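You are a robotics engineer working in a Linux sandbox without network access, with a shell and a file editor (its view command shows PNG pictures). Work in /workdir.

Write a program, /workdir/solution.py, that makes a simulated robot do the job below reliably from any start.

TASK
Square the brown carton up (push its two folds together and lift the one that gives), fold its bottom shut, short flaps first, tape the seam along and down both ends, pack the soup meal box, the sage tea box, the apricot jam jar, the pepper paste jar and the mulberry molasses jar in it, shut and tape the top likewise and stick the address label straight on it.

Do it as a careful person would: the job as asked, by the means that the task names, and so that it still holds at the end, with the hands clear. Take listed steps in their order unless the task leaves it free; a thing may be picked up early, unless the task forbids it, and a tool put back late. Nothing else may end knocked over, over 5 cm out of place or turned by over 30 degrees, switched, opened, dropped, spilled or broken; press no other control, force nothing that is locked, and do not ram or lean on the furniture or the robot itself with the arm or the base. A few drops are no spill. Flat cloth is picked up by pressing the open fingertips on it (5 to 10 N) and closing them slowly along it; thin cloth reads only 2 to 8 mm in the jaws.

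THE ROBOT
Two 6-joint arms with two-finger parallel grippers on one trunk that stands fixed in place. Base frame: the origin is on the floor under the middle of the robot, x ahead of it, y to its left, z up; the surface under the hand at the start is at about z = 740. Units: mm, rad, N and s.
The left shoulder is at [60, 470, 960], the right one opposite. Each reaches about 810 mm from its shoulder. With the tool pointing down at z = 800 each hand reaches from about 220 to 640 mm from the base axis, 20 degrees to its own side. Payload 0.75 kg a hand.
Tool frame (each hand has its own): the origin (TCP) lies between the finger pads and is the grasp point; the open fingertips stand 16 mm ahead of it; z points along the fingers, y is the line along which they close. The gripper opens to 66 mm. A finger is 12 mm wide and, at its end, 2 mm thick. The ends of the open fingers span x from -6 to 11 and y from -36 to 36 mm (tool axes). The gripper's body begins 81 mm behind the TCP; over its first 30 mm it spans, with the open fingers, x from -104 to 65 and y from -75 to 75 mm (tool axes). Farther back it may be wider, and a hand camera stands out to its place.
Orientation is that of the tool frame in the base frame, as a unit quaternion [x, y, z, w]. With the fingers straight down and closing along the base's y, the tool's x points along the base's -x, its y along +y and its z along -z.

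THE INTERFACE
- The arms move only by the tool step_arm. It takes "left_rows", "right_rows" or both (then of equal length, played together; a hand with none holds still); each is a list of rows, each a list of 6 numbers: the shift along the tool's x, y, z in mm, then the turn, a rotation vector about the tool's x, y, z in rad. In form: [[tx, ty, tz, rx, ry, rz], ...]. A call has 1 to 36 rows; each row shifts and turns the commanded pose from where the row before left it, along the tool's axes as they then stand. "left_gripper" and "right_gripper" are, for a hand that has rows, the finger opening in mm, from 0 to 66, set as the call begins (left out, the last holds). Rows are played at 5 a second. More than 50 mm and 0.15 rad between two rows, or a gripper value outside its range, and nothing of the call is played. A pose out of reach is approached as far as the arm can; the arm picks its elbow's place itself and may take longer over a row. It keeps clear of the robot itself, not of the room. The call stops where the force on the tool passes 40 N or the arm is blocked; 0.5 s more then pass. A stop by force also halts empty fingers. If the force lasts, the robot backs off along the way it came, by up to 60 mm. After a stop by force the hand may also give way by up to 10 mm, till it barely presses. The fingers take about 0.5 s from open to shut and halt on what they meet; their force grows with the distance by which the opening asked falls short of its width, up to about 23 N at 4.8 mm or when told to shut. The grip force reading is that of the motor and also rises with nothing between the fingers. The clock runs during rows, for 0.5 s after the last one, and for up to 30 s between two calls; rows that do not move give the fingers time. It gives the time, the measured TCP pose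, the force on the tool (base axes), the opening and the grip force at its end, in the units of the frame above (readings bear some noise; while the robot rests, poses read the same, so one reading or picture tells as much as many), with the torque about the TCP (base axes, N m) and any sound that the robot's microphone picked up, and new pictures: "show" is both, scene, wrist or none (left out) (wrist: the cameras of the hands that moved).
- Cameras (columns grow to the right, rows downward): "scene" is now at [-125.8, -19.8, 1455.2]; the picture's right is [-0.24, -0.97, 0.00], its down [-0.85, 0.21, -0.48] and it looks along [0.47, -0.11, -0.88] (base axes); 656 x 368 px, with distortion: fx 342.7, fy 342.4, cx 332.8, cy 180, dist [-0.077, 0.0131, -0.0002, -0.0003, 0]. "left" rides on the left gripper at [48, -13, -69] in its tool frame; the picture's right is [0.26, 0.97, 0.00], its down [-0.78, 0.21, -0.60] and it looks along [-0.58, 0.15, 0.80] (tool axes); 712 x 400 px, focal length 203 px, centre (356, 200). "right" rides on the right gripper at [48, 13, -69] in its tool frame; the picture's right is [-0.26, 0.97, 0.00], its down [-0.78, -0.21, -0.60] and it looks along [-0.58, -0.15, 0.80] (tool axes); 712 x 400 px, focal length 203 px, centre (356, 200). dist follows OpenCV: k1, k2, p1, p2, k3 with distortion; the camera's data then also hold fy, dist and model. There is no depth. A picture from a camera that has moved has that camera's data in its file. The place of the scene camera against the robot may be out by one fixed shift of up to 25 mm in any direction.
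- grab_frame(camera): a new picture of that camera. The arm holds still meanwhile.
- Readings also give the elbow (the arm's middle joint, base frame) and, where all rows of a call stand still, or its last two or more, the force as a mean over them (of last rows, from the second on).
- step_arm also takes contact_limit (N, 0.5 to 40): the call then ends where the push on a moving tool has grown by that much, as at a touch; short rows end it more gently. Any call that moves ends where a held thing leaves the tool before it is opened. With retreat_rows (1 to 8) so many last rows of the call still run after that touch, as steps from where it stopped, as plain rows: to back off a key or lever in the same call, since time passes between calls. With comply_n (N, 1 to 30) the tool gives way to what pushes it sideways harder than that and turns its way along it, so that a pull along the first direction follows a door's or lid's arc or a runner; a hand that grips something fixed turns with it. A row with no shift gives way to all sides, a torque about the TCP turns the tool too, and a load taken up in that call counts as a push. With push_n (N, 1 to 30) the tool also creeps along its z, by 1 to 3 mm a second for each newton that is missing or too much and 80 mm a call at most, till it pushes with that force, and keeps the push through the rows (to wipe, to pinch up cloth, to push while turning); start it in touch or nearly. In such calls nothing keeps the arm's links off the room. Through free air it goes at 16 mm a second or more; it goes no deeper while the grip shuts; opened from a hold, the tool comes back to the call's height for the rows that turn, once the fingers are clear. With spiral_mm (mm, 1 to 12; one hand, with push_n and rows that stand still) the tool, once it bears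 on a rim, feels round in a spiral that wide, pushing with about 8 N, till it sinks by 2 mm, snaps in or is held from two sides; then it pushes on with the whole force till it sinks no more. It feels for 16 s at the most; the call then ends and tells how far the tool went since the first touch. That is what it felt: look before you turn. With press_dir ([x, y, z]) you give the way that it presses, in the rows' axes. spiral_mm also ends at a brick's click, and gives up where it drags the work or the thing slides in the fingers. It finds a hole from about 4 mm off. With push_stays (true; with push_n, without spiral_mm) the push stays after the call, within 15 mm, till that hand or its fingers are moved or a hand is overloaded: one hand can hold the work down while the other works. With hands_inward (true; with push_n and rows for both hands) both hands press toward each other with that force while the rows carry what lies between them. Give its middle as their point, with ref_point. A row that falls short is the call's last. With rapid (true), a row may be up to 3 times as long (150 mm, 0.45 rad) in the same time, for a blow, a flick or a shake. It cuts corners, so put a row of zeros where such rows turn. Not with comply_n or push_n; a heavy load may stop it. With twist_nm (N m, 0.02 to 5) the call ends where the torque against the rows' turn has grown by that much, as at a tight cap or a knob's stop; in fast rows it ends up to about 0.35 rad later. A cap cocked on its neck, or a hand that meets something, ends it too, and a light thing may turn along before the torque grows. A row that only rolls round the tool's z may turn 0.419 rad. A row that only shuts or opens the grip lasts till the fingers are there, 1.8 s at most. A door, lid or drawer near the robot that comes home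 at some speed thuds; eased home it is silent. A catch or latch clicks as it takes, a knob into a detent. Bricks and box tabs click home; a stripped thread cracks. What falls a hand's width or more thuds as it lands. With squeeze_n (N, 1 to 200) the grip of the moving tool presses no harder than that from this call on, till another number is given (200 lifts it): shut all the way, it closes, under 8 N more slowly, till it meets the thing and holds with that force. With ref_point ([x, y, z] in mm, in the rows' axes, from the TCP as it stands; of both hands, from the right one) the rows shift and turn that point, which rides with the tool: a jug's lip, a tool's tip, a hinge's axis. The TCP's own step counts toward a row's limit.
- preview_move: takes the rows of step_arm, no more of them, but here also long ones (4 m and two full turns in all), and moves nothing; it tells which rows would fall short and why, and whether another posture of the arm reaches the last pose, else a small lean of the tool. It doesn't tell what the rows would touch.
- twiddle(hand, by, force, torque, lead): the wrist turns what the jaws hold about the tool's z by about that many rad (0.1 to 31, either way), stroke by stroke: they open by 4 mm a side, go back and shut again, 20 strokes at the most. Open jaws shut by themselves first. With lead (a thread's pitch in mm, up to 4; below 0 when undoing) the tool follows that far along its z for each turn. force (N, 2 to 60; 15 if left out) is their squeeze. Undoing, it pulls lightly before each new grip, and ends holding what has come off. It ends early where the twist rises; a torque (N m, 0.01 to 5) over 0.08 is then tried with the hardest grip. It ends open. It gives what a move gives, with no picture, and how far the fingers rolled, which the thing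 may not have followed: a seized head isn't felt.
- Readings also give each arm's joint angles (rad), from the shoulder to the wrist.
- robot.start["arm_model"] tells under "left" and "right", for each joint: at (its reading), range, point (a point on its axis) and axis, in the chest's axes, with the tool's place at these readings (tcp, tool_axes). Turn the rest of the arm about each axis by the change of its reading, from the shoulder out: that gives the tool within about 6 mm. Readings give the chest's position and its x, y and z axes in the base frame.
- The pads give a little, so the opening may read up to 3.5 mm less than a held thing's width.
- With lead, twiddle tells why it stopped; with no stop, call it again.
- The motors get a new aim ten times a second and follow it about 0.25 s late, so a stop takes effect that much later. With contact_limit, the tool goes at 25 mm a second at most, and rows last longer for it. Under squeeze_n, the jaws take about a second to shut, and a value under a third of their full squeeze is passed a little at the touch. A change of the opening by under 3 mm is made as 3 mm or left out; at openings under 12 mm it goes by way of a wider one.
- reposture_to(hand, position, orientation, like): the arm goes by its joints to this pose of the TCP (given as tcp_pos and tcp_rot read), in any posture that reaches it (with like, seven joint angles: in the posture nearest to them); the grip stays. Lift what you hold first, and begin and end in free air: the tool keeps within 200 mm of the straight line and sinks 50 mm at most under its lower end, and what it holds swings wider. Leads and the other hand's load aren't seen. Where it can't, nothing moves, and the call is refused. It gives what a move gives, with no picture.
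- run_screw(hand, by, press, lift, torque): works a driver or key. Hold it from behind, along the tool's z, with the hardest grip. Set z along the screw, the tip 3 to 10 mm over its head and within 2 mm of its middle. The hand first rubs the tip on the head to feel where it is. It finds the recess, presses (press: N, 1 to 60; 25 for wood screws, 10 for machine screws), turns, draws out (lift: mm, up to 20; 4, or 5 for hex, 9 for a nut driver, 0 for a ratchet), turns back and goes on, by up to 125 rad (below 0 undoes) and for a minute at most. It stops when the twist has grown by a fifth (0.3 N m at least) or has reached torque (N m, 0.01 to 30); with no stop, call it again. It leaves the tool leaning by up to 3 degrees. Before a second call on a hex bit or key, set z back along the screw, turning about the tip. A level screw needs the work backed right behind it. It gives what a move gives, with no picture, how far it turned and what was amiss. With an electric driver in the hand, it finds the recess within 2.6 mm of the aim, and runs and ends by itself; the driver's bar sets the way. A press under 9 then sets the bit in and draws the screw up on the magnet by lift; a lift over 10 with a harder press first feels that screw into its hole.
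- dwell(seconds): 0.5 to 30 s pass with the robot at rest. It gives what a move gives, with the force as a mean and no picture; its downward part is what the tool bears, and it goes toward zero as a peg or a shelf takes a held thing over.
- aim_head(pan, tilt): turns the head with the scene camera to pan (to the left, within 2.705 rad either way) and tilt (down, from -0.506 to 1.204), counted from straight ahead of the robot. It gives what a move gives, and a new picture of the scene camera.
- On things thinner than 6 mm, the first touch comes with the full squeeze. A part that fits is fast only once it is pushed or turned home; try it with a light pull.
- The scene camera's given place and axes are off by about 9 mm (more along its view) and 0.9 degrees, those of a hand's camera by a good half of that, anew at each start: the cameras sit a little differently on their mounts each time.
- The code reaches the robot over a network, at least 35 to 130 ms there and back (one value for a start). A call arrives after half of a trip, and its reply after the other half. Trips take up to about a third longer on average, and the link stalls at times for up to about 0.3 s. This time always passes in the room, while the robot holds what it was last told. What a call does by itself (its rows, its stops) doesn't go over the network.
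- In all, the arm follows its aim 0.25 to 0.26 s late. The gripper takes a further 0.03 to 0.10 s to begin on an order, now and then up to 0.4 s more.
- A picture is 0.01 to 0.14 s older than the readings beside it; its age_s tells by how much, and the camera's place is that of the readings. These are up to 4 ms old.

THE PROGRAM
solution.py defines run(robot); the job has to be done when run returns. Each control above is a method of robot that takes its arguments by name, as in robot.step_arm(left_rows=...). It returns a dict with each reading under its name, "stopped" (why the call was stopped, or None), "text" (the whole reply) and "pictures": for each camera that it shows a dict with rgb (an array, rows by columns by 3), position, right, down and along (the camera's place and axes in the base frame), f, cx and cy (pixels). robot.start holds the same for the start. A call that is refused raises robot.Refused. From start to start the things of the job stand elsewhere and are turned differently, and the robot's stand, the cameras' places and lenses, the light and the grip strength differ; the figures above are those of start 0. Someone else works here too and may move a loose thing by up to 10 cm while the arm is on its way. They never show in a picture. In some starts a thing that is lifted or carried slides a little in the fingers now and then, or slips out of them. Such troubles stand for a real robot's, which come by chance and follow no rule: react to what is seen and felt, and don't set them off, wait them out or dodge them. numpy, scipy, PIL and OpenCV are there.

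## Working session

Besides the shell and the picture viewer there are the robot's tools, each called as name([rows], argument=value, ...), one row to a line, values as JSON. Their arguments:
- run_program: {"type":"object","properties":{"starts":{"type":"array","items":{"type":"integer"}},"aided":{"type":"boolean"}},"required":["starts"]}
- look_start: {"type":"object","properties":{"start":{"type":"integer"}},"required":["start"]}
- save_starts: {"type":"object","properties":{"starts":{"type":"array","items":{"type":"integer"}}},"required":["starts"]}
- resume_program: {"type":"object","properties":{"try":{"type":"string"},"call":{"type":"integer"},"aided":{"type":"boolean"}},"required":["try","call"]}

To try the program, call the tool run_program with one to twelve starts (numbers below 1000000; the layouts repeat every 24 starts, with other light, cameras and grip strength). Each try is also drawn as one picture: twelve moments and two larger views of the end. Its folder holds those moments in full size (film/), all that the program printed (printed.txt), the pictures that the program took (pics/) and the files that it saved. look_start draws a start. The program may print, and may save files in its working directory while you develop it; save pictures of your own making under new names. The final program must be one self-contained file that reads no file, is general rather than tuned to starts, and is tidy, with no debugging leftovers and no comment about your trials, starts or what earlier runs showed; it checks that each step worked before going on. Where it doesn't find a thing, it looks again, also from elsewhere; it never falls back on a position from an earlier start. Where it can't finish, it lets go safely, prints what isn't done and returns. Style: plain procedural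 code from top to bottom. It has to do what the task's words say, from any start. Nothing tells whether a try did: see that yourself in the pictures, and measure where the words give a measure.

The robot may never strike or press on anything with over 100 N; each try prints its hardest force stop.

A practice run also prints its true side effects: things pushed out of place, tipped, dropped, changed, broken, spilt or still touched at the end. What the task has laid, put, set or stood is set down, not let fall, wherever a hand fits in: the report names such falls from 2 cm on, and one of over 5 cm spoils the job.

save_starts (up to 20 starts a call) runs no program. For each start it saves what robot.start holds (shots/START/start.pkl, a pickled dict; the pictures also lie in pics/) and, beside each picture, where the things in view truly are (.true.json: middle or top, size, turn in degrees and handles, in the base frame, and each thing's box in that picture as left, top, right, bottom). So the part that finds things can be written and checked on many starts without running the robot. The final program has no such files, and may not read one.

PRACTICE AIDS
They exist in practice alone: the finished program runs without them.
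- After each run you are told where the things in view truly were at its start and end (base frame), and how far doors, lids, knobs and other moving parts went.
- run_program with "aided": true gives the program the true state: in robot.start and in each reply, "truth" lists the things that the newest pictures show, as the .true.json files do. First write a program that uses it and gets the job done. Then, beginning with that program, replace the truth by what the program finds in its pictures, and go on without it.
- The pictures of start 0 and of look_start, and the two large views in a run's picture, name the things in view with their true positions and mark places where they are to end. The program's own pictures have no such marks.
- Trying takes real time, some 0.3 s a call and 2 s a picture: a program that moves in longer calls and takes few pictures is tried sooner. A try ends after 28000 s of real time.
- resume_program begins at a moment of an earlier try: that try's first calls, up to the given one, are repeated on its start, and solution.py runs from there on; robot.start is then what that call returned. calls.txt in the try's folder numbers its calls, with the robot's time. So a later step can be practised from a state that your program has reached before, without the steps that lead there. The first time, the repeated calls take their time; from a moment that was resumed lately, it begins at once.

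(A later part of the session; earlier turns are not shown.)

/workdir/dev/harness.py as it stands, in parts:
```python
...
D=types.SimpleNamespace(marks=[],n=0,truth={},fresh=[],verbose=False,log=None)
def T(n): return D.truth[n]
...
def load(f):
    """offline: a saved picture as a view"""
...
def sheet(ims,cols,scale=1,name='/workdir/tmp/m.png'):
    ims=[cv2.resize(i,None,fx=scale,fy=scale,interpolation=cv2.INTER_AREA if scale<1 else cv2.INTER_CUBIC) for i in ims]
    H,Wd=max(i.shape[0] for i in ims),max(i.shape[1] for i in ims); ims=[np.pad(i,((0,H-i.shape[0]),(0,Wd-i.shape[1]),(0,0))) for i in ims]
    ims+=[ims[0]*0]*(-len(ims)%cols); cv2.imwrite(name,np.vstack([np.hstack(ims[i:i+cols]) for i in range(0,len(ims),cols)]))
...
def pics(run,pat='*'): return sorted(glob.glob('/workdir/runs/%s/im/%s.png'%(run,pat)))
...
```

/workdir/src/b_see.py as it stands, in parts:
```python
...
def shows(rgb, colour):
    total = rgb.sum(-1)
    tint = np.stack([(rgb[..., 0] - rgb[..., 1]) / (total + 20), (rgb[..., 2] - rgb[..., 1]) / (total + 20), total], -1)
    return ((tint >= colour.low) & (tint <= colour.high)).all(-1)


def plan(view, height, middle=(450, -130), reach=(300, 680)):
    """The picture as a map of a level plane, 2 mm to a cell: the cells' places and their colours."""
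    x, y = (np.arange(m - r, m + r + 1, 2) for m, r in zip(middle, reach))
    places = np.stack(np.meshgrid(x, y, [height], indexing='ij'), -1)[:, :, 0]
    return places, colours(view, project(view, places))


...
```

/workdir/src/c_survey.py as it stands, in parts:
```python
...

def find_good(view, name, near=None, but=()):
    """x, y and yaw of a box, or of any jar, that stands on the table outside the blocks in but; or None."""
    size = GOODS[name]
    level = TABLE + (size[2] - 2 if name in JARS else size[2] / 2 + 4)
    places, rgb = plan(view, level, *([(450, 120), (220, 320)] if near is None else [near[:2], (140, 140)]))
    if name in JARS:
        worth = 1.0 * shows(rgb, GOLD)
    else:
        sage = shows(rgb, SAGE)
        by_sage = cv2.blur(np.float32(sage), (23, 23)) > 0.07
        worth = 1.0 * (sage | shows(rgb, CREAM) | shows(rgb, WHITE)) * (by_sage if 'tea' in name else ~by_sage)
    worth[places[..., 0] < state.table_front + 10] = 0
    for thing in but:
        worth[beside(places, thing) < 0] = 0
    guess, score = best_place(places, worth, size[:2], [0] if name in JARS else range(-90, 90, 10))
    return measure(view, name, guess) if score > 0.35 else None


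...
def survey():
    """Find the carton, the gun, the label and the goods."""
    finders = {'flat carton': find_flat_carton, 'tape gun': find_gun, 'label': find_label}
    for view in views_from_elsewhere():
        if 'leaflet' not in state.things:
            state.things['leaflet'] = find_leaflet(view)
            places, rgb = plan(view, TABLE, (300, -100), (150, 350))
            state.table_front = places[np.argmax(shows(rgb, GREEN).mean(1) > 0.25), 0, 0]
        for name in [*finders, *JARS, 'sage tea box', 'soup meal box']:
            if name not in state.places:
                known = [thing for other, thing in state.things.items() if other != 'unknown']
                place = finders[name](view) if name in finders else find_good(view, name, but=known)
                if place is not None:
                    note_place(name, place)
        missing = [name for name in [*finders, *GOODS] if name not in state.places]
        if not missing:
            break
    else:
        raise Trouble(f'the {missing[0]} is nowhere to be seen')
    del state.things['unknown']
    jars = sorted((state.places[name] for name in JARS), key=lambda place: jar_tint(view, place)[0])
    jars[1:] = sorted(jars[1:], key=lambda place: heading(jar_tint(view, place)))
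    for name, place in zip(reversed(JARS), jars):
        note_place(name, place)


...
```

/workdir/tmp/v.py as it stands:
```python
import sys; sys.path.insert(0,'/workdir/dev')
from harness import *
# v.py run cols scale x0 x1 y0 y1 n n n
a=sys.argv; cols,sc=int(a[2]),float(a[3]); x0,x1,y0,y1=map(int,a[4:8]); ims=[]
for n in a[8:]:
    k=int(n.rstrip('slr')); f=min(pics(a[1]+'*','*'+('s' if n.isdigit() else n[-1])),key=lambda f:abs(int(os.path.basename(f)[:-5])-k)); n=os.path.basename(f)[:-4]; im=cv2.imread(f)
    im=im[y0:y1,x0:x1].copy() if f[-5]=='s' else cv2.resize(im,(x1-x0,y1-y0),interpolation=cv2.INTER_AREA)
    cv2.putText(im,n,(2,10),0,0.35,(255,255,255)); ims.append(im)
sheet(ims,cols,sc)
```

run_program(starts=[1,2,3,4], aided=true)

```text
start 1: the program ran to its end; ended at 327 s after 185 calls; force stops 0; side effects: none; picture: runs/118_start1/film.png
truly, at the start (base frame, mm): brown carton middle [395.0, -125.0, 742.0], turned -90.0 degrees; soup meal box middle [389.0, 46.0, 754.0], turned 100.0 degrees; brown carton inside top [350.0, -125.0, 818.0], turned -90.0 degrees; sage tea box middle [405.0, 160.0, 753.0], turned -90.0 degrees; apricot jam jar middle [375.0, 254.0, 770.0], turned 74.0 degrees; pepper paste jar middle [564.0, -27.0, 770.0], turned -94.0 degrees; mulberry molasses jar middle [284.0, 251.0, 770.0], turned -175.0 degrees; address label middle [520.0, 85.0, 815.0], turned -90.0 degrees; brown carton left wall middle [395.0, -90.0, 748.0], turned to 2.0 degrees (shut 90.0, open 0.0); brown carton left bottom flap middle [310.0, -90.0, 748.0], turned to 0.0 degrees (shut 90.0, open 0.0); brown carton left top flap middle [480.0, -90.0, 748.0], turned to 0.0 degrees (shut 90.0, open 0.0); brown carton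 front bottom flap middle [306.0, -125.0, 742.0], turned to 0.0 degrees (shut 90.0, open 0.0); brown carton front top flap middle [484.0, -125.0, 742.0], turned to 0.0 degrees (shut 90.0, open 0.0); brown carton back wall middle [395.0, -275.0, 751.0], turned to 178.0 degrees (shut 90.0, open 0.0); brown carton back bottom flap middle [306.0, -275.0, 751.0], turned to 0.0 degrees (shut 90.0, open 0.0); brown carton back top flap middle [484.0, -275.0, 751.0], turned to 0.0 degrees (shut 90.0, open 0.0)
truly, at the end (base frame, mm): brown carton middle [350.0, -173.0, 866.0], turned -97.0 degrees; soup meal box middle [506.0, 344.0, 754.0], turned 60.0 degrees; sage tea box middle [306.0, 344.0, 753.0], turned 180.0 degrees; pepper paste jar middle [566.0, 229.0, 770.0], turned -33.0 degrees; mulberry molasses jar middle [284.0, 251.0, 770.0], turned -175.0 degrees; address label middle [520.0, 85.0, 815.0], turned -90.0 degrees; brown carton front bottom flap middle [358.0, -174.0, 954.0], turned to 12.0 degrees (shut 90.0, open 0.0); brown carton front top flap middle [349.0, -173.0, 778.0], turned to -1.3 degrees (shut 90.0, open 0.0); brown carton left bottom flap middle [435.0, -110.0, 920.0], turned to 80.5 degrees (shut 90.0, open 0.0); brown carton left wall middle [440.0, -73.0, 866.0], turned to 89.1 degrees (shut 90.0, open 0.0); brown carton left top flap middle [440.0, -73.0, 782.0], turned to 0.0 degrees (shut 90.0, open 0.0); brown carton right bottom flap middle [417.0, -259.0, 924.0], turned to 73.0 degrees (shut 90.0, open 0.0); brown carton right wall middle [412.0, -295.0, 866.0], turned to 89.1 degrees (shut 90.0, open 0.0); brown carton back wall middle [502.0, -194.0, 866.0], turned to 90.9 degrees (shut 90.0, open 0.0); brown carton right top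 flap middle [412.0, -295.0, 782.0], turned to -0.0 degrees (shut 90.0, open 0.0); brown carton back bottom flap middle [505.0, -195.0, 955.0], turned to -5.0 degrees (shut 90.0, open 0.0)
truly, parts that move: brown carton left wall turns from 90 (shut) to 0 (open) degrees: 2 at the start, 2 to 135.1 on the way, 89.1 at the end; brown carton left bottom flap turns from 90 (shut) to 0 (open) degrees: 0 at the start, 0 to 108.1 on the way, 80.5 at the end; brown carton left top flap turns from 90 (shut) to 0 (open) degrees: 0 at the start, 0 to 0 on the way, 0 at the end; brown carton front bottom flap turns from 90 (shut) to 0 (open) degrees: 0 at the start, -1.4 to 40 on the way, 12 at the end; brown carton front top flap turns from 90 (shut) to 0 (open) degrees: 0 at the start, -6 to 2.6 on the way, -1.3 at the end; brown carton back wall turns from 90 (shut) to 0 (open) degrees: 178 at the start, 45 to 178 on the way, 90.9 at the end; brown carton back bottom flap turns from 90 (shut) to 0 (open) degrees: 0 at the start, -16.5 to 0 on the way, -5 at the end; brown carton back top flap turns from 90 (shut) to 0 (open) degrees: 0 at the start, 0 to 1.6 on the way, 1.6 at the end
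FAILED fold_shut Trouble("a place is out of the right arm's reach") [('fold_shut', 126), ('bend_long_flaps', 83), ('aim', 76), ('flap_aim', 15), ('pressing', 199)]

start 2: the program ran to its end; ended at 400 s after 274 calls; force stops 0; side effects: none; picture: runs/118_start2/film.png
truly, at the start (base frame, mm): brown carton middle [462.0, -178.0, 742.0], turned -61.0 degrees; soup meal box middle [467.0, 75.0, 754.0], turned 82.0 degrees; brown carton inside top [423.0, -200.0, 818.0], turned -61.0 degrees; sage tea box middle [364.0, 56.0, 753.0], turned 161.0 degrees; apricot jam jar middle [447.0, 167.0, 770.0], turned -81.0 degrees; pepper paste jar middle [564.0, 270.0, 770.0], turned 8.0 degrees; mulberry molasses jar middle [408.0, 289.0, 770.0], turned -156.0 degrees; address label middle [646.0, 110.0, 815.0], turned -62.0 degrees; brown carton left bottom flap middle [371.0, -189.0, 748.0], turned to 0.0 degrees (shut 90.0, open 0.0); brown carton front bottom flap middle [385.0, -221.0, 742.0], turned to 0.0 degrees (shut 90.0, open 0.0); brown carton left wall middle [445.0, -147.0, 748.0], turned to 2.0 degrees (shut 90.0, open 0.0); brown carton left top flap middle [519.0, -106.0, 748.0], turned to 0.0 degrees (shut 90.0, open 0.0); brown carton front top flap middle [540.0, -135.0, 742.0], turned to 0.0 degrees (shut 90.0, open 0.0); brown carton back bottom flap middle [458.0, -352.0, 751.0], turned to 0.0 degrees (shut 90.0, open 0.0); brown carton back wall middle [535.0, -309.0, 751.0], turned to 178.0 degrees (shut 90.0, open 0.0); label feeder middle [669.0, 122.0, 777.0], turned -62.0 degrees
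truly, at the end (base frame, mm): brown carton middle [462.0, -178.0, 742.0], turned -61.0 degrees; soup meal box middle [460.0, 73.0, 754.0], turned 61.0 degrees; brown carton inside top [423.0, -200.0, 818.0], turned -61.0 degrees; sage tea box middle [364.0, 56.0, 753.0], turned 161.0 degrees; apricot jam jar middle [485.0, 348.0, 770.0], turned -35.0 degrees; pepper paste jar middle [564.0, 270.0, 770.0], turned 8.0 degrees; mulberry molasses jar middle [408.0, 289.0, 770.0], turned -156.0 degrees; address label middle [646.0, 110.0, 815.0], turned -62.0 degrees; brown carton left top flap middle [519.0, -106.0, 748.0], turned to 0.0 degrees (shut 90.0, open 0.0); label feeder middle [669.0, 122.0, 777.0], turned -62.0 degrees; brown carton left wall middle [445.0, -147.0, 748.0], turned to 2.0 degrees (shut 90.0, open 0.0); brown carton front top flap middle [540.0, -135.0, 742.0], turned to 0.0 degrees (shut 90.0, open 0.0); brown carton left bottom flap middle [371.0, -189.0, 748.0], turned to 0.0 degrees (shut 90.0, open 0.0); brown carton front bottom flap middle [385.0, -221.0, 742.0], turned to 0.0 degrees (shut 90.0, open 0.0); brown carton back top flap middle [613.0, -266.0, 751.0], turned to 0.0 degrees (shut 90.0, open 0.0); brown carton back wall middle [535.0, -309.0, 751.0], turned to 178.0 degrees (shut 90.0, open 0.0)
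truly, parts that move: brown carton left bottom flap turns from 90 (shut) to 0 (open) degrees: 0 at the start, 0 to 0 on the way, 0 at the end; brown carton front bottom flap turns from 90 (shut) to 0 (open) degrees: 0 at the start, 0 to 0 on the way, 0 at the end; brown carton left wall turns from 90 (shut) to 0 (open) degrees: 2 at the start, 2 to 2 on the way, 2 at the end; brown carton left top flap turns from 90 (shut) to 0 (open) degrees: 0 at the start, 0 to 0 on the way, 0 at the end; brown carton front top flap turns from 90 (shut) to 0 (open) degrees: 0 at the start, 0 to 0 on the way, 0 at the end; brown carton back bottom flap turns from 90 (shut) to 0 (open) degrees: 0 at the start, 0 to 0 on the way, 0 at the end; brown carton back wall turns from 90 (shut) to 0 (open) degrees: 178 at the start, 178 to 178 on the way, 178 at the end; brown carton back top flap turns from 90 (shut) to 0 (open) degrees: 0 at the start, 0 to 0 on the way, 0 at the end
FAILED clear_goods Trouble('the goods cannot be moved out of the way') [('clear_goods', 147)]

start 3: the program ran to its end; ended at 248 s after 160 calls; force stops 0; side effects: none; picture: runs/118_start3/film.png
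truly, at the start (base frame, mm): soup meal box middle [485.0, 230.0, 754.0], turned 58.0 degrees; brown carton inside top [436.0, -172.0, 818.0], turned -121.0 degrees; sage tea box middle [405.0, 124.0, 753.0], turned -106.0 degrees; apricot jam jar middle [323.0, -24.0, 770.0], turned -71.0 degrees; pepper paste jar middle [474.0, 19.0, 770.0], turned 57.0 degrees; mulberry molasses jar middle [321.0, 260.0, 770.0], turned -96.0 degrees; address label middle [595.0, 72.0, 815.0], turned -61.0 degrees; brown carton front bottom flap middle [398.0, -150.0, 742.0], turned to 0.0 degrees (shut 90.0, open 0.0); brown carton left bottom flap middle [419.0, -122.0, 748.0], turned to 0.0 degrees (shut 90.0, open 0.0); brown carton back bottom flap middle [321.0, -279.0, 751.0], turned to 0.0 degrees (shut 90.0, open 0.0); label feeder middle [617.0, 85.0, 777.0], turned -61.0 degrees; brown carton left wall middle [492.0, -165.0, 748.0], turned to 2.0 degrees (shut 90.0, open 0.0); brown carton back wall middle [398.0, -324.0, 751.0], turned to 178.0 degrees (shut 90.0, open 0.0)
truly, at the end (base frame, mm): brown carton middle [326.0, -208.0, 742.0], turned -89.0 degrees; soup meal box middle [485.0, 230.0, 754.0], turned 58.0 degrees; brown carton inside top [281.0, -208.0, 818.0], turned -89.0 degrees; sage tea box middle [407.0, 346.0, 753.0], turned -91.0 degrees; apricot jam jar middle [567.0, 344.0, 770.0], turned -12.0 degrees; pepper paste jar middle [304.0, 346.0, 770.0], turned 26.0 degrees; mulberry molasses jar middle [321.0, 260.0, 770.0], turned -96.0 degrees; address label middle [595.0, 72.0, 815.0], turned -61.0 degrees; brown carton back bottom flap middle [239.0, -359.0, 751.0], turned to 0.0 degrees (shut 90.0, open 0.0); brown carton back wall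 middle [328.0, -358.0, 751.0], turned to 178.0 degrees (shut 90.0, open 0.0); brown carton front bottom flap middle [237.0, -209.0, 742.0], turned to 0.2 degrees (shut 90.0, open 0.0); brown carton left bottom flap middle [240.0, -174.0, 748.0], turned to 0.0 degrees (shut 90.0, open 0.0); brown carton left wall middle [325.0, -173.0, 748.0], turned to 2.0 degrees (shut 90.0, open 0.0); brown carton back top flap middle [417.0, -356.0, 751.0], turned to 0.0 degrees (shut 90.0, open 0.0)
truly, parts that move: brown carton front bottom flap turns from 90 (shut) to 0 (open) degrees: 0 at the start, 0 to 0.2 on the way, 0.2 at the end; brown carton left bottom flap turns from 90 (shut) to 0 (open) degrees: 0 at the start, 0 to 0 on the way, 0 at the end; brown carton back bottom flap turns from 90 (shut) to 0 (open) degrees: 0 at the start, 0 to 0 on the way, 0 at the end; brown carton left wall turns from 90 (shut) to 0 (open) degrees: 2 at the start, 2 to 2 on the way, 2 at the end; brown carton back wall turns from 90 (shut) to 0 (open) degrees: 178 at the start, 178 to 178 on the way, 178 at the end; brown carton back top flap turns from 90 (shut) to 0 (open) degrees: 0 at the start, 0 to 0 on the way, 0 at the end; brown carton left top flap turns from 90 (shut) to 0 (open) degrees: 0 at the start, 0 to 0 on the way, 0 at the end; brown carton front top flap turns from 90 (shut) to 0 (open) degrees: 0 at the start, 0 to 0 on the way, 0 at the end
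FAILED stand_bottom_up Trouble('the flap was missed') [('stand_bottom_up', 22), ('stand_up', 96)]

start 4: the program ran to its end; ended at 225 s after 147 calls; force stops 0; side effects: none; picture: runs/118_start4/film.png
truly, at the start (base frame, mm): brown carton middle [344.0, -171.0, 742.0], turned -62.0 degrees; soup meal box middle [406.0, 44.0, 754.0], turned -85.0 degrees; brown carton inside top [305.0, -193.0, 818.0], turned -62.0 degrees; sage tea box middle [533.0, 246.0, 753.0], turned -175.0 degrees; apricot jam jar middle [290.0, 29.0, 770.0], turned -85.0 degrees; pepper paste jar middle [372.0, 189.0, 770.0], turned -111.0 degrees; mulberry molasses jar middle [348.0, 314.0, 770.0], turned -172.0 degrees; address label middle [520.0, 62.0, 815.0], turned -112.0 degrees; brown carton left wall middle [328.0, -140.0, 748.0], turned to 2.0 degrees (shut 90.0, open 0.0); brown carton left top flap middle [403.0, -100.0, 748.0], turned to 0.0 degrees (shut 90.0, open 0.0); brown carton front top flap middle [423.0, -129.0, 742.0], turned to 0.0 degrees (shut 90.0, open 0.0); brown carton left bottom flap middle [253.0, -181.0, 748.0], turned to 0.0 degrees (shut 90.0, open 0.0); brown carton front bottom flap middle [266.0, -213.0, 742.0], turned to 0.0 degrees (shut 90.0, open 0.0); brown carton back wall middle [415.0, -304.0, 751.0], turned to 178.0 degrees (shut 90.0, open 0.0); brown carton back top flap middle [493.0, -262.0, 751.0], turned to 0.0 degrees (shut 90.0, open 0.0); label feeder middle [544.0, 53.0, 777.0], turned -112.0 degrees
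truly, at the end (base frame, mm): soup meal box middle [557.0, 345.0, 754.0], turned -60.0 degrees; brown carton inside top [266.0, -113.0, 818.0], turned -79.0 degrees; sage tea box middle [533.0, 246.0, 753.0], turned -175.0 degrees; apricot jam jar middle [299.0, 216.0, 770.0], turned -100.0 degrees; pepper paste jar middle [439.0, 344.0, 770.0], turned -96.0 degrees; mulberry molasses jar middle [348.0, 314.0, 770.0], turned -172.0 degrees; address label middle [520.0, 62.0, 815.0], turned -112.0 degrees; brown carton back wall middle [338.0, -252.0, 751.0], turned to 178.0 degrees (shut 90.0, open 0.0); brown carton back top flap middle [425.0, -236.0, 751.0], turned to 0.0 degrees (shut 90.0, open 0.0); brown carton back bottom flap middle [250.0, -269.0, 751.0], turned to 0.0 degrees (shut 90.0, open 0.0); brown carton left wall middle [303.0, -70.0, 748.0], turned to 2.0 degrees (shut 90.0, open 0.0); brown carton front top flap middle [397.0, -88.0, 742.0], turned to 0.1 degrees (shut 90.0, open 0.0); brown carton front bottom flap middle [222.0, -122.0, 742.0], turned to 0.1 degrees (shut 90.0, open 0.0); brown carton left top flap middle [386.0, -55.0, 748.0], turned to 0.0 degrees (shut 90.0, open 0.0); brown carton left bottom flap middle [220.0, -86.0, 748.0], turned to 0.0 degrees (shut 90.0, open 0.0); label feeder middle [544.0, 53.0, 777.0], turned -112.0 degrees
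truly, parts that move: brown carton left wall turns from 90 (shut) to 0 (open) degrees: 2 at the start, 2 to 2 on the way, 2 at the end; brown carton left top flap turns from 90 (shut) to 0 (open) degrees: 0 at the start, 0 to 0 on the way, 0 at the end; brown carton front top flap turns from 90 (shut) to 0 (open) degrees: 0 at the start, 0 to 0.1 on the way, 0.1 at the end; brown carton left bottom flap turns from 90 (shut) to 0 (open) degrees: 0 at the start, 0 to 0 on the way, 0 at the end; brown carton front bottom flap turns from 90 (shut) to 0 (open) degrees: 0 at the start, 0 to 0.1 on the way, 0.1 at the end; brown carton back wall turns from 90 (shut) to 0 (open) degrees: 178 at the start, 178 to 178 on the way, 178 at the end; brown carton back top flap turns from 90 (shut) to 0 (open) degrees: 0 at the start, 0 to 0 on the way, 0 at the end; brown carton back bottom flap turns from 90 (shut) to 0 (open) degrees: 0 at the start, 0 to 0 on the way, 0 at the end
FAILED drag_flat_carton Trouble('the flat carton cannot be slid into place') [('drag_flat_carton', 34)]
```

```bash
cd /workdir; cat lg; grep -A60 "== clear_goods" runs/118_start4/log.txt | grep -E "look|drag_flat_carton " | cut -c1-110 | head -30;  grep -A200 "== clear_goods" runs/118_start4/log.txt | grep look | cut -c1-80 | tail -3; echo; ./lg 118_start3 128 160 | cut -c1-130
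```

```text
#!/bin/bash
# lg run [from-mark [to-mark]]: part of a run's log, lags joined to their lines
f=$(ls -d /workdir/runs/$1*|head -1)/log.txt
if [ -z "$2" ]; then cat $f; else sed -n "/== $2/,/== ${3:-zzzz}/p" $f; fi | sed -z 's/\n      lag/ lag/g; s/  */ /g; s/\[ /[/g; s/STOP stopped in row/STOP/g; s/ (\(left\|right\) hand): the force on the tool changed by as[a-z ]*/ touch /g; s/\n#[0-9]* [a-z_.<>]*look C/ => C/g' | grep -v "look$\|travel.swing\|set_grip\|settle" | sed 's/^\(#[0-9]*\) [a-z_]*\./\1 /' | sed "s/ [blr]W[0-9]*//g" | cut -c1-${W:-190}
#93 views_from_elsewhere.look C[344, -171, 742] y-62 t0 bW178
#99 drag_flat_carton r[ 316 -179  767] F[-2 -3  1] w66
#100 drag_flat_carton r[ 318 -178  840] F[-1  1 -3] w66
#102 views_from_elsewhere.look C[308, -111, 742] y-77 t0 bW178
#108 drag_flat_carton r[ 322 -185  768] F[3 1 0] w66
#109 drag_flat_carton r[ 324 -183  842] F[ 0  0 -3] w66
#111 views_from_elsewhere.look C[308, -107, 742] y-77 t0 bW178
#118 drag_flat_carton r[ 324 -186  767] F[5 0 3] w66
#119 drag_flat_carton r[ 325 -182  840] F[-1  0 -3] w66
#121 views_from_elsewhere.look C[307, -104, 742] y-78 t0
#127 drag_flat_carton r[ 324 -185  767] F[5 3 0] w66
#130 views_from_elsewhere.look C[308, -105, 742] y-78 t0 bW178
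#139 views_from_elsewhere.look C[309, -105, 742] y-79 t0 bW178
#147 look C[310, -105, 742] y-79 t0 bW178 lW2
```

```bash
cd /workdir; ./lg 118_start3 drag_flat square_up | cut -c1-130; ./lg 118_start1 drag_flat | cut -c1-150; ls runs/118_start3/film
```

```text
== drag_flat_carton: call 112 => C[328, -155, 742] y-93 t0
#116 touch_down l[326 -13 772] F[-5 5 3] w0 lag [-2 0 0]
#117 touch_down l[326 -14 761] F[-4 6 3] w0 lag [-1 -1 0]
#118 touch_down l[326 -14 752] F[-1 1 1] w0 STOP 6 touch [0 0 0]
#121 touch_down r[307 -442 778] F[-3 1 2] w66 lag [-2 2 -1]
#124 touch_down r[310 -446 769] F[-3 1 3] w66 lag [1 -2 0]
#125 touch_down r[312 -446 760] F[-2 -1 2] w66 STOP 5 touch [0 0 0]
#126 push l[310 -73 755] F[-4 7 2] w0 r[309 -420 853] F[-1 0 -4] w66 lag [0 3 2] [2 -2 2]
#127 push l[320 -78 752] F[4 -7 -5] w0 r[307 -319 898] F[-4 -2 0] w66 lag [0 2 2] [2 0 1]
#128 square_up l[329 15 863] F[4 -6 -4] w0 lag [0 2 2]
#130 push r[320 -218 854] F[-4 -4 1] w66 lag [2 0 2]
#131 square_up => C[326, -208, 742] y-89 t0
#133 push r[316 -292 909] F[4 3 0] w66 lag [2 1 3]
#134 nudge r[317 -316 958] F[0 1 -3] w66 lag [4 -2 2]
#137 views_from_elsewhere C[326, -208, 742] y-89 t0 => C[326, -208, 742] y-89 t0
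#139 views_from_elsewhere C[326, -208, 742] y-89 t0 => C[326, -208, 742] y-89 t0
#141 views_from_elsewhere C[326, -208, 742] y-89 t0 => C[326, -208, 742] y-89 t0
#144 look => C[326, -208, 742] y-89 t0
#148 look => C[326, -208, 742] y-89 t0
#152 look => C[326, -208, 742] y-89 t0
 carton [269. -355. 3.] skew -4 [0. 0. 0. 0.] cerr [-56.7 -147.2 1.5]
span 342.99310042978476 (np.float64(-4.088346721326278), array([0., 0., 0., 0.]))
== square_up: call 154
== drag_flat_carton: call 125 => C[328, -109, 742] y-91 t0
#129 touch_down l[325 30 772] F[-2 2 3] w0 lag [0 -1 0]
#130 touch_down l[323 30 761] F[-4 4 3] w0 lag [-1 -1 -1]
#131 touch_down l[324 30 754] F[0 0 2] w0 STOP 5 touch [0 0 0]
#134 touch_down r[322 -400 778] F[-2 0 3] w66 lag [-2 1 -1]
#135 touch_down r[323 -400 769] F[-3 1 3] w66 lag [0 1 0]
#136 touch_down r[323 -399 758] F[-2 -1 3] w66 STOP 6 touch [0 0 0]
#137 push l[322 -20 754] F[-4 12 3] w0 r[321 -379 850] F[0 -4 -4] w66 lag [11 12 -1] [2 -4 1]
#138 push l[324 -33 753] F[0 2 3] w0 r[322 -270 908] F[-6 -5 20] w66 lag [4 3 1] [8 6 16]
#139 square_up l[325 59 863] F[4 -4 -4] w0 lag [0 2 1]
#141 push r[330 -177 867] F[-9 -15 29] w66 lag [7 -2 18]
#142 square_up => C[339, -167, 742] y-90 t0
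#144 push r[321 -250 905] F[5 4 0] w66 lag [0 0 2]
#145 nudge r[321 -269 953] F[0 0 -4] w66 lag [0 0 0]
 carton [333. -169. -1.] skew 0 [0. -0. 0. -3.] cerr ?
span 353.40648333138927 (np.float64(0.4158637868066031), array([0. , -0.2, 0. , -2.6]))
== square_up: call 147
#150 stand_up r[251 -173 897] F[-1 -4 2] w66 lag [0 0 0]
#151 stand_up r[254 -173 910] F[0 0 -4] w3 lag [3 0 1] => C[327, -167, 744] y-93 t3 bB-16 fT2
#153 stand_up r[426 -190 1002] F[-5 -4 -3] w2 lag [0 1 0] => C[272, -173, 919] y-91 t89 bB-6
#155 stand_up r[425 -193 953] F[8 3 1] w2 lag [1 -2 4] => C[273, -175, 869] y-91 t89 bB-2
#158 stand_up r[426 -207 1040] F[0 1 -3] w66 lag [-1 0 2]
== stand_bottom_up: call 159 => C[274, -176, 866] y-91 t90 bB-2
 carton [348. -180. -1.] skew -3 [-2. -1. -2. -2.] cerr [-2.4 -3.6 0.3]
#165 both l[270 -87 922] F[1 -2 8] w66 r[264 -267 924] F[2 2 8] w66 lag [3 -2 11] [2 3 4] => C[273, -176, 866] y-91 t90 bB-5 fT1 lB108 rB102
#167 both l[304 -98 944] F[-3 8 7] w46 r[302 -260 944] F[-4 -1 6] w45 lag [0 -3 13] [1 2 5] => C[275, -176, 866] y-91 t90 bB-5 fB40 lB89 rB89
#169 both l[335 -80 947] F[-5 6 1] w46 r[332 -277 949] F[-5 -1 2] w46 lag [-2 0 0] [0 0 -1] => C[311, -183, 866] y-91 t90 bB-5 fB15 lB82 rB76
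#171 both l[353 -90 934] F[-3 9 10] w46 r[351 -268 933] F[-4 -4 11] w46 lag [2 -3 17] [2 2 6] => C[333, -183, 866] y-91 t90 bB-5 fB15 fT-5 lB82 rB83
#173 fold_short_flaps
#174 both l[323 -88 978] F[5 -6 -2] w46 r[319 -270 980] F[6 0 -2] w46 lag [1 1 -1] [-1 0 1]
#175 fold_short_flaps l[322 -27 1043] F[5 -6 -1] w46 r[318 -330 1044] F[0 0 -4] w46 lag [-1 0 0] [-1 1 1]
 carton [398. -185. -0.] skew -1 [44. 88. -6. 88.] cerr [-4.8 -0.7 0.7]
#183 hold_shut l[302 -149 966] F[-2 6 0] w40 lag [-1 -1 0]
#184 hold_shut l[323 -134 875] F[0 -2 2] w40 lag [0 1 -3]
FAILED fold_shut Trouble("a place is out of the right arm's reach") [('fold_shut', 126), ('bend_long_flaps', 83), ('aim', 76), ('flap_aim', 15), ('pre
== failed: call 184 => C[350, -173, 866] y-97 t90 bB-5 bT1 fB12 lB80 rB73
00_0s.png
01_19s.png
02_47s.png
03_68s.png
04_93s.png
05_118s.png
06_145s.png
07_166s.png
08_211s.png
09_220s.png
10_224s.png
11_248s.png
```

```bash
cd /workdir; ls runs/100_start0 runs/101_start0 | head -30; for r in 09[5-9] 100; do for d in runs/${r}_start0; do grep -l "fold_short" $d/log.txt; done; done; ./lg 100 | cut -c1-170 | head -30
```

```text
runs/100_start0:
calls.txt
film
film.png
im
log.txt
pics
printed.txt
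solution.py
st

runs/101_start0:
calls.txt
film
film.png
im
log.txt
pics
printed.txt
solution.py
st
#248 look C[275, -177, 866] y-90 t90 bB44 fB46 rB88
 carton [354. -180. 0.] skew -1 [47. 88. 41. 88.] cerr ?
#253 both l[305 -170 972] F[-1 2 1] w0 r[405 -188 974] F[9 2 -1] w0 lag [1 1 -2] [1 0 1] => C[275, -177, 866] y-90 t90 bB44 fB46 lB88 rB88
#255 both l[320 -167 944] F[-2 -1 6] w0 r[390 -189 949] F[5 2 4] w0 lag [-6 -5 9] [2 1 5] => C[276, -177, 866] y-90 t90 bB75 fB81 lB89 rB89
#257 both l[318 -173 936] F[2 -7 12] w0 r[390 -186 936] F[3 2 15] w0 lag [3 -6 23] [1 6 12] => C[276, -177, 866] y-90 t90 bB90 fB90 lB90 rB90
#259 fold_long_flaps
#260 both l[302 -171 976] F[0 0 -4] w0 r[405 -188 977] F[-8 -3 -1] w0 lag [-1 0 -1] [-1 0 0]
#261 fold_long_flaps l[302 -172 1028] F[-3 14 -3] w0 r[406 -188 1027] F[-1 0 -3] w0 lag [-1 -1 1] [1 0 0]
C[276, -178, 866] y-90 t90 bB52 fB52 rB88 => C[276, -178, 866] y-90 t90 bB52 fB52 rB88
 carton [354. -179. 0.] skew -1 [48. 88. 43. 88.] cerr ?
#270 both l[303 -166 964] F[-4 11 0] w0 r[405 -188 975] F[9 3 0] w0 lag [-2 4 -10] [1 0 1] => C[276, -178, 866] y-90 t90 bB52 fB52 lB88 rB88
#272 both l[317 -166 942] F[-2 -2 6] w0 r[388 -189 945] F[7 2 3] w0 lag [-9 -4 7] [0 1 1] => C[278, -178, 866] y-91 t90 bB80 fB82 lB89 rB89
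#274 both l[317 -172 935] F[0 0 12] w0 r[390 -185 936] F[5 2 16] w0 lag [2 -5 23] [1 6 12] => C[278, -178, 866] y-91 t90 bB90 fB90 lB90 rB90
#276 fold_long_flaps
#277 both l[302 -169 975] F[0 0 -3] w0 r[405 -188 975] F[-7 -3 -1] w0 lag [-1 1 -2] [0 0 -2]
#278 fold_long_flaps l[300 -171 1026] F[-4 14 -3] w0 r[407 -187 1027] F[0 -1 -4] w0 lag [-3 -1 -1] [2 1 0]
C[278, -179, 866] y-91 t90 bB52 fB52 rB87
== again: call 281
#284 look => C[278, -179, 866] y-91 t90 rB87
#286 take_gun r[332 -637 804] F[1 -1 3] w66 lag [2 0 -2]
#288 take_gun r[337 -633 766] F[-2 2 3] w66 lag [-2 2 -2]
#290 take_gun r[569 -593 997] F[-8 2 -6] w22
#291 take_gun r[591 -591 997] F[-8 2 -6] w22 lag [0 -1 -6]
#292 nudge r[590 -589 1147] F[-10 4 -10] w22 lag [-1 1 -5]
== take_gun: call 292
#293 step_arm r[380 -480 1197] F[6 -2 1] w22 lag [0 0 -3]
#294 look => C[278, -179, 866] y-91 t90 bB52 fB52 rB87
== probe: call 295 => C[278, -179, 866] y-91 t90 bB52 fB52 rB87
 carton [356. -181. -0.] skew -0 [48. 88. 42. 88.] cerr ?
#299 tape_seam l[263 -144 966] F[-2 10 -2] w40 lag [0 0 0]
```

```bash
cd /workdir; grep -l "fold_short" runs/*/log.txt | tr '\n' ' '; echo; ./lg 091 | cut -c1-170 | grep -i -A9 "both" | head -24; python3 tmp/v.py 118_start1 4 1.5 260 460 70 290 165 167 169 171; ./ck 118
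```

```text
runs/090_start0/log.txt runs/091_start0/log.txt runs/104_start0/log.txt runs/105_start0/log.txt runs/106_start0/log.txt runs/107_start0/log.txt runs/111_start0/log.txt runs/118_start1/log.txt 
#219 both l[274 -82 922] F[1 -3 8] w52 r[273 -262 923] F[3 2 6] w52 lag [0 -3 10] [1 3 3] => C[266, -174, 866] y-90 t90 bB-2 fT1 lB105 rB104
#221 both l[310 -92 947] F[-4 8 8] w51 r[311 -254 947] F[-2 -1 6] w51 lag [2 -2 12] [4 1 6] => C[265, -174, 866] y-90 t90 bB-2 fB45 fT2 lB89 rB89
#223 both l[312 -91 939] F[1 -2 8] w33 r[313 -254 939] F[-6 0 8] w33 lag [-2 -5 13] [0 4 6] => C[269, -174, 866] y-90 t90 bB-2 fB56 lB89 rB88
#225 both l[314 -89 933] F[1 -6 8] w20 r[316 -255 934] F[-7 2 10] w21 lag [-5 -6 15] [-2 7 9] => C[270, -173, 866] y-90 t90 bB-2 fB66 fT-1 lB89 rB89
#227 both l[317 -94 951] F[-2 2 -3] w56 r[319 -252 953] F[-1 -1 -3] w56 lag [-3 0 1] [-1 1 3] => C[275, -174, 866] y-90 t90 bB-2 fB40 fT-1 lB88 rB84
#229 fold_short_flaps l[318 -1 1040] F[0 0 -4] w56 r[319 -345 1040] F[0 1 -4] w56 lag [-2 1 1] [-1 0 1] => C[283, -177, 866] y-90 t90 bB-2 fB30 lB87 rB81
 carton [359. -178. 1.] skew -2 [32. 88. -6. 88.] cerr [-0.5 -1.6 1.1]
#238 both l[296 -168 983] F[-4 13 -2] w0 r[452 -186 989] F[11 4 0] w0 lag [-1 1 -1] [1 -1 1] => C[281, -177, 866] y-90 t90 bB-2 fB30 lB87 rB81
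#240 both l[314 -170 950] F[-5 2 6] w0 r[408 -189 975] F[12 1 7] w0 lag [-18 -10 7] [8 -5 10] => C[271, -178, 866] y-90 t90 bB31 fB73 fT4 lB89 rB88
#242 both l[320 -172 936] F[3 -6 13] w0 r[394 -186 936] F[-1 2 15] w0 lag [1 -7 24] [0 3 13] => C[275, -178, 866] y-90 t90 bB90 bT3 fB90 lB90 rB90
#244 both l[298 -171 982] F[0 0 -4] w0 r[437 -184 994] F[-8 -4 -1] w0 lag [-2 -1 -2] [-1 1 2]
#245 fold_long_flaps l[297 -169 1033] F[-4 13 -2] w0 r[440 -186 1043] F[0 0 -4] w0 lag [-2 0 0] [2 -1 1]
 carton [363. -179. -1.] skew 2 [52. 90. 54. 90.] cerr [8.5 -1.2 -1.3]
== fold_shut: call 248
s/118_start1 get_ready 3 | calibrate 49 | survey 49 | clear_goods 114 | drag_flat_carton 124 | square_up 146 | stand_bottom_up 159 | failed 184
s/118_start2 get_ready 3 | calibrate 48 | survey 48 | failed 273
s/118_start3 get_ready 3 | calibrate 48 | survey 48 | clear_goods 100 | drag_flat_carton 111 | square_up 154 | failed 158
s/118_start4 get_ready 3 | calibrate 48 | survey 48 | clear_goods 91 | failed 146
```

```bash
cd /workdir; ./lg 118_start2 survey | cut -c1-110 | sed 's/ => C.*//' | awk 'NR<42'; python3 - <<'E'
import pickle,numpy as np
np.set_printoptions(precision=0,suppress=True)
for n in ('0048','0273','0274','0049'):
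    try: print(n,pickle.load(open('/workdir/runs/118_start2/st/%s.pkl'%n,'rb'))['state']['places'])
    except Exception as e: pass
E
```

```text
== survey: call 49
#51 look
#53 pick_up l[439 163 834] F[1 -1 2] w66 lag [0 -1 -1]
#54 pick_up l[440 164 827] F[0 -1 2] w66 lag [0 0 -1]
#55 pick_up l[440 164 788] F[1 -1 2] w66 lag [0 0 -2]
#57 carry l[479 345 861] F[9 -3 -4] w51 lag [-1 0 -2]
#58 set_down l[479 346 813] F[1 -1 0] w51 lag [-1 1 -1]
#59 set_down l[478 346 803] F[0 0 0] w51 lag [-2 1 -3]
#60 set_down l[479 346 789] F[-1 1 8] w51 lag [-1 1 1]
#62 set_down l[480 346 861] F[0 0 -3] w62 lag [0 1 -2]
#65 look
#67 pick_up l[459 73 810] F[2 -2 2] w66 lag [-1 0 0]
#68 pick_up l[458 73 803] F[0 -1 2] w66 lag [-1 0 0]
#69 pick_up l[457 74 762] F[-2 2 2] w66 lag [-2 1 -3]
#71 carry l[459 75 789] F[8 -10 -5] w51 lag [0 2 -2]
#72 set_down l[458 75 785] F[2 -2 0] w51 lag [-1 2 -4]
#76 set_down l[457 77 779] F[-4 5 2] w51 lag [-2 3 -2]
#77 set_down l[458 76 763] F[-4 6 3] w51 lag [-2 2 0]
#79 set_down l[461 73 841] F[1 -1 -3] w62 lag [1 -1 3]
#82 look
#84 pick_up l[458 75 808] F[0 -1 1] w66 lag [-1 1 -2]
#85 pick_up l[457 75 800] F[-2 2 2] w66 lag [-2 1 -3]
#86 pick_up l[457 75 764] F[-1 1 2] w66 lag [-2 1 -1]
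#88 carry l[460 77 791] F[10 -8 -4] w51 lag [1 3 -2]
#89 set_down l[459 78 788] F[-1 2 0] w51 lag [0 3 -1]
#92 set_down l[458 75 779] F[1 -1 2] w51 lag [-1 1 -2]
#93 set_down l[457 76 764] F[7 -6 3] w51 STOP 5 touch [0 0 0]
#95 set_down l[458 76 843] F[1 1 -3] w62 lag [1 -1 5]
#98 look
#100 pick_up l[458 76 809] F[0 -1 2] w66 lag [0 1 -1]
#101 pick_up l[458 76 802] F[-2 2 3] w66 lag [0 2 -1]
#102 pick_up l[457 77 763] F[-1 2 3] w66 lag [0 2 -2]
#104 carry l[459 76 790] F[9 -9 -4] w51 lag [1 1 -3]
#105 set_down l[459 76 787] F[2 -1 2] w51 lag [1 1 -2]
#106 set_down l[459 76 778] F[1 -1 1] w51 lag [1 1 -3]
#107 set_down l[459 76 763] F[2 0 2] w51 lag [1 2 0]
#109 set_down l[458 75 837] F[0 0 -4] w62 lag [1 1 -1]
#112 look
#114 pick_up l[458 74 809] F[0 -1 1] w66 lag [-1 -1 -1]
#115 pick_up l[458 74 802] F[-1 2 2] w66 lag [-2 -1 -1]
#116 pick_up l[458 74 765] F[1 -1 2] w66 lag [-2 -1 0]
0048 {}
0273 {'flat carton': array([ 455., -183.,   29.]), 'tape gun': array([ 425., -545.,   10.]), 'label': array([634., 106.,  28.]), 'apricot jam jar': array([480., 345.,  90.]), 'pepper paste jar': array([552., 265.,   0.]), 'mulberry molasses jar': array([398., 284.,   0.]), 'sage tea box': array([359.,  52., -19.]), 'soup meal box': array([452.,  72.,  60.])}
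0049 {'flat carton': array([ 455., -183.,   29.]), 'tape gun': array([ 425., -545.,   10.]), 'label': array([634., 106.,  28.]), 'apricot jam jar': array([437., 162.,   0.]), 'pepper paste jar': array([552., 265.,   0.]), 'mulberry molasses jar': array([398., 284.,   0.]), 'sage tea box': array([359.,  52., -19.]), 'soup meal box': array([459.,  72.,  80.])}
```

View /workdir/runs/118_start2/film/05_182s.png

```text
The path /workdir/runs/118_start2/film/05_182s.png does not exist. Please provide a valid path.
```

```bash
cd /workdir; python3 - <<'E'
import sys; sys.path.insert(0,'/workdir/dev')
from harness import *
ims=[]
for r in ('118_start1','118_start2','118_start4','079_start0'):
    f=pics(r,'*s')[1]; v=load(f)
    P,rgb=plan(v,TABLE,(500,150),(340,500)); im=np.uint8(np.clip(rgb[::-1,::-1,::-1],0,255)).copy()
    for y in (208,345,450): im[:,int((650-y)/2)]=(0,255,255)
    for x in (560,640): im[int((840-x)/2)]=(0,255,255)
    ims.append(im); print(r,T('red tape gun')['centre'] if 'red tape gun' in D.truth else '')
sheet(ims,2,0.9)
E
```

```text
118_start1 [414.0, -506.0, 769.0]
118_start2 [514.0, -506.0, 769.0]
118_start4 [414.0, -506.0, 769.0]
079_start0 [414.0, -606.0, 769.0]
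```

View /workdir/tmp/m.png

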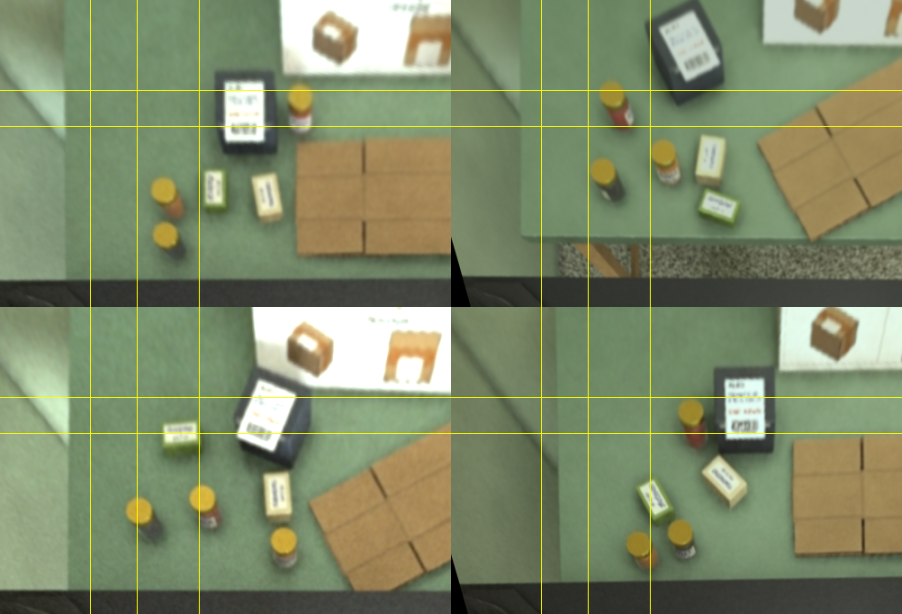

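```bash
cd /workdir; python3 - <<'E'
s=open('src/c_survey.py').read()
s=s.replace('''def find_good(view''','''def find_table(view):
    """The x of the table's front edge and the y of its left edge."""
    places, rgb = plan(view, TABLE, (300, -100), (150, 350))
    front = places[np.argmax(shows(rgb, GREEN).mean(1) > 0.25), 0, 0]
    places, rgb = plan(view, TABLE, (460, 490), (120, 130))
    green = np.median(rgb[..., 1] / (rgb[..., 0] + 1), axis=0)
    return front, places[0, 3 + np.argmax(green[:-6] - green[6:]), 1]


def find_good(view''')
s=s.replace('''            places, rgb = plan(view, TABLE, (300, -100), (150, 350))
            state.table_front = places[np.argmax(shows(rgb, GREEN).mean(1) > 0.25), 0, 0]
''','''            state.table_front, state.table_left = find_table(view)
''')
open('src/c_survey.py','w').write(s)
E
cat > tmp/t1.py <<'E'
import sys; sys.path.insert(0,'/workdir/dev')
from harness import *
for d in sorted(glob.glob('/workdir/runs/07[567]_start*')+glob.glob('/workdir/runs/118_start*')):
    fs=sorted(glob.glob(d+'/im/*s.png'))
    if not fs: continue
    v=load(fs[-1] if len(fs)<3 else fs[1]); g=D.truth.get('red tape gun'); a=find_table(v)
    print(d[-11:],g and g['centre'],g and (a[0]-g['centre'][0],a[1]-g['centre'][1]))
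E
python3 tmp/t1.py | sed 's/np.float64//g'
```

```text
Traceback (most recent call last):
  File "/workdir/tmp/t1.py", line 6, in <module>
    v=load(fs[-1] if len(fs)<3 else fs[1]); g=D.truth.get('red tape gun'); a=find_table(v)
  File "/workdir/dev/harness.py", line 81, in load
    d=pickle.load(open(f[:-4]+'.pkl','rb')); name={'s':'scene','l':'left','r':'right'}[f[-5]]
                  ~~~~^^^^^^^^^^^^^^^^^^^^
FileNotFoundError: [Errno 2] No such file or directory: '/workdir/runs/075_start0/im/002s.pkl'
```

```bash
cd /workdir; sed -i 's/07\[567\]_start/076_start/' tmp/t1.py; python3 tmp/t1.py | sed 's/np.float64//g'
```

```text
/076_start0 [414.0, -606.0, 769.0] ((-178.0), (1018.0))
/076_start1 [414.0, -506.0, 769.0] ((-192.0), (1012.0))
076_start10 [464.0, -556.0, 769.0] ((-204.0), (1012.0))
076_start11 [414.0, -506.0, 769.0] ((-190.0), (998.0))
/076_start2 [514.0, -506.0, 769.0] ((-216.0), (1004.0))
/076_start3 [464.0, -556.0, 769.0] ((-222.0), (982.0))
/076_start4 [414.0, -506.0, 769.0] ((-202.0), (1002.0))
/076_start6 [464.0, -556.0, 769.0] ((-218.0), (1014.0))
/076_start7 [414.0, -606.0, 769.0] ((-222.0), (996.0))
/076_start9 [464.0, -456.0, 769.0] ((-216.0), (1020.0))
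/118_start1 [414.0, -506.0, 769.0] ((-192.0), (1012.0))
/118_start2 [514.0, -506.0, 769.0] ((-216.0), (1004.0))
/118_start3 [464.0, -556.0, 769.0] ((-222.0), (982.0))
/118_start4 [414.0, -506.0, 769.0] ((-202.0), (1002.0))
```

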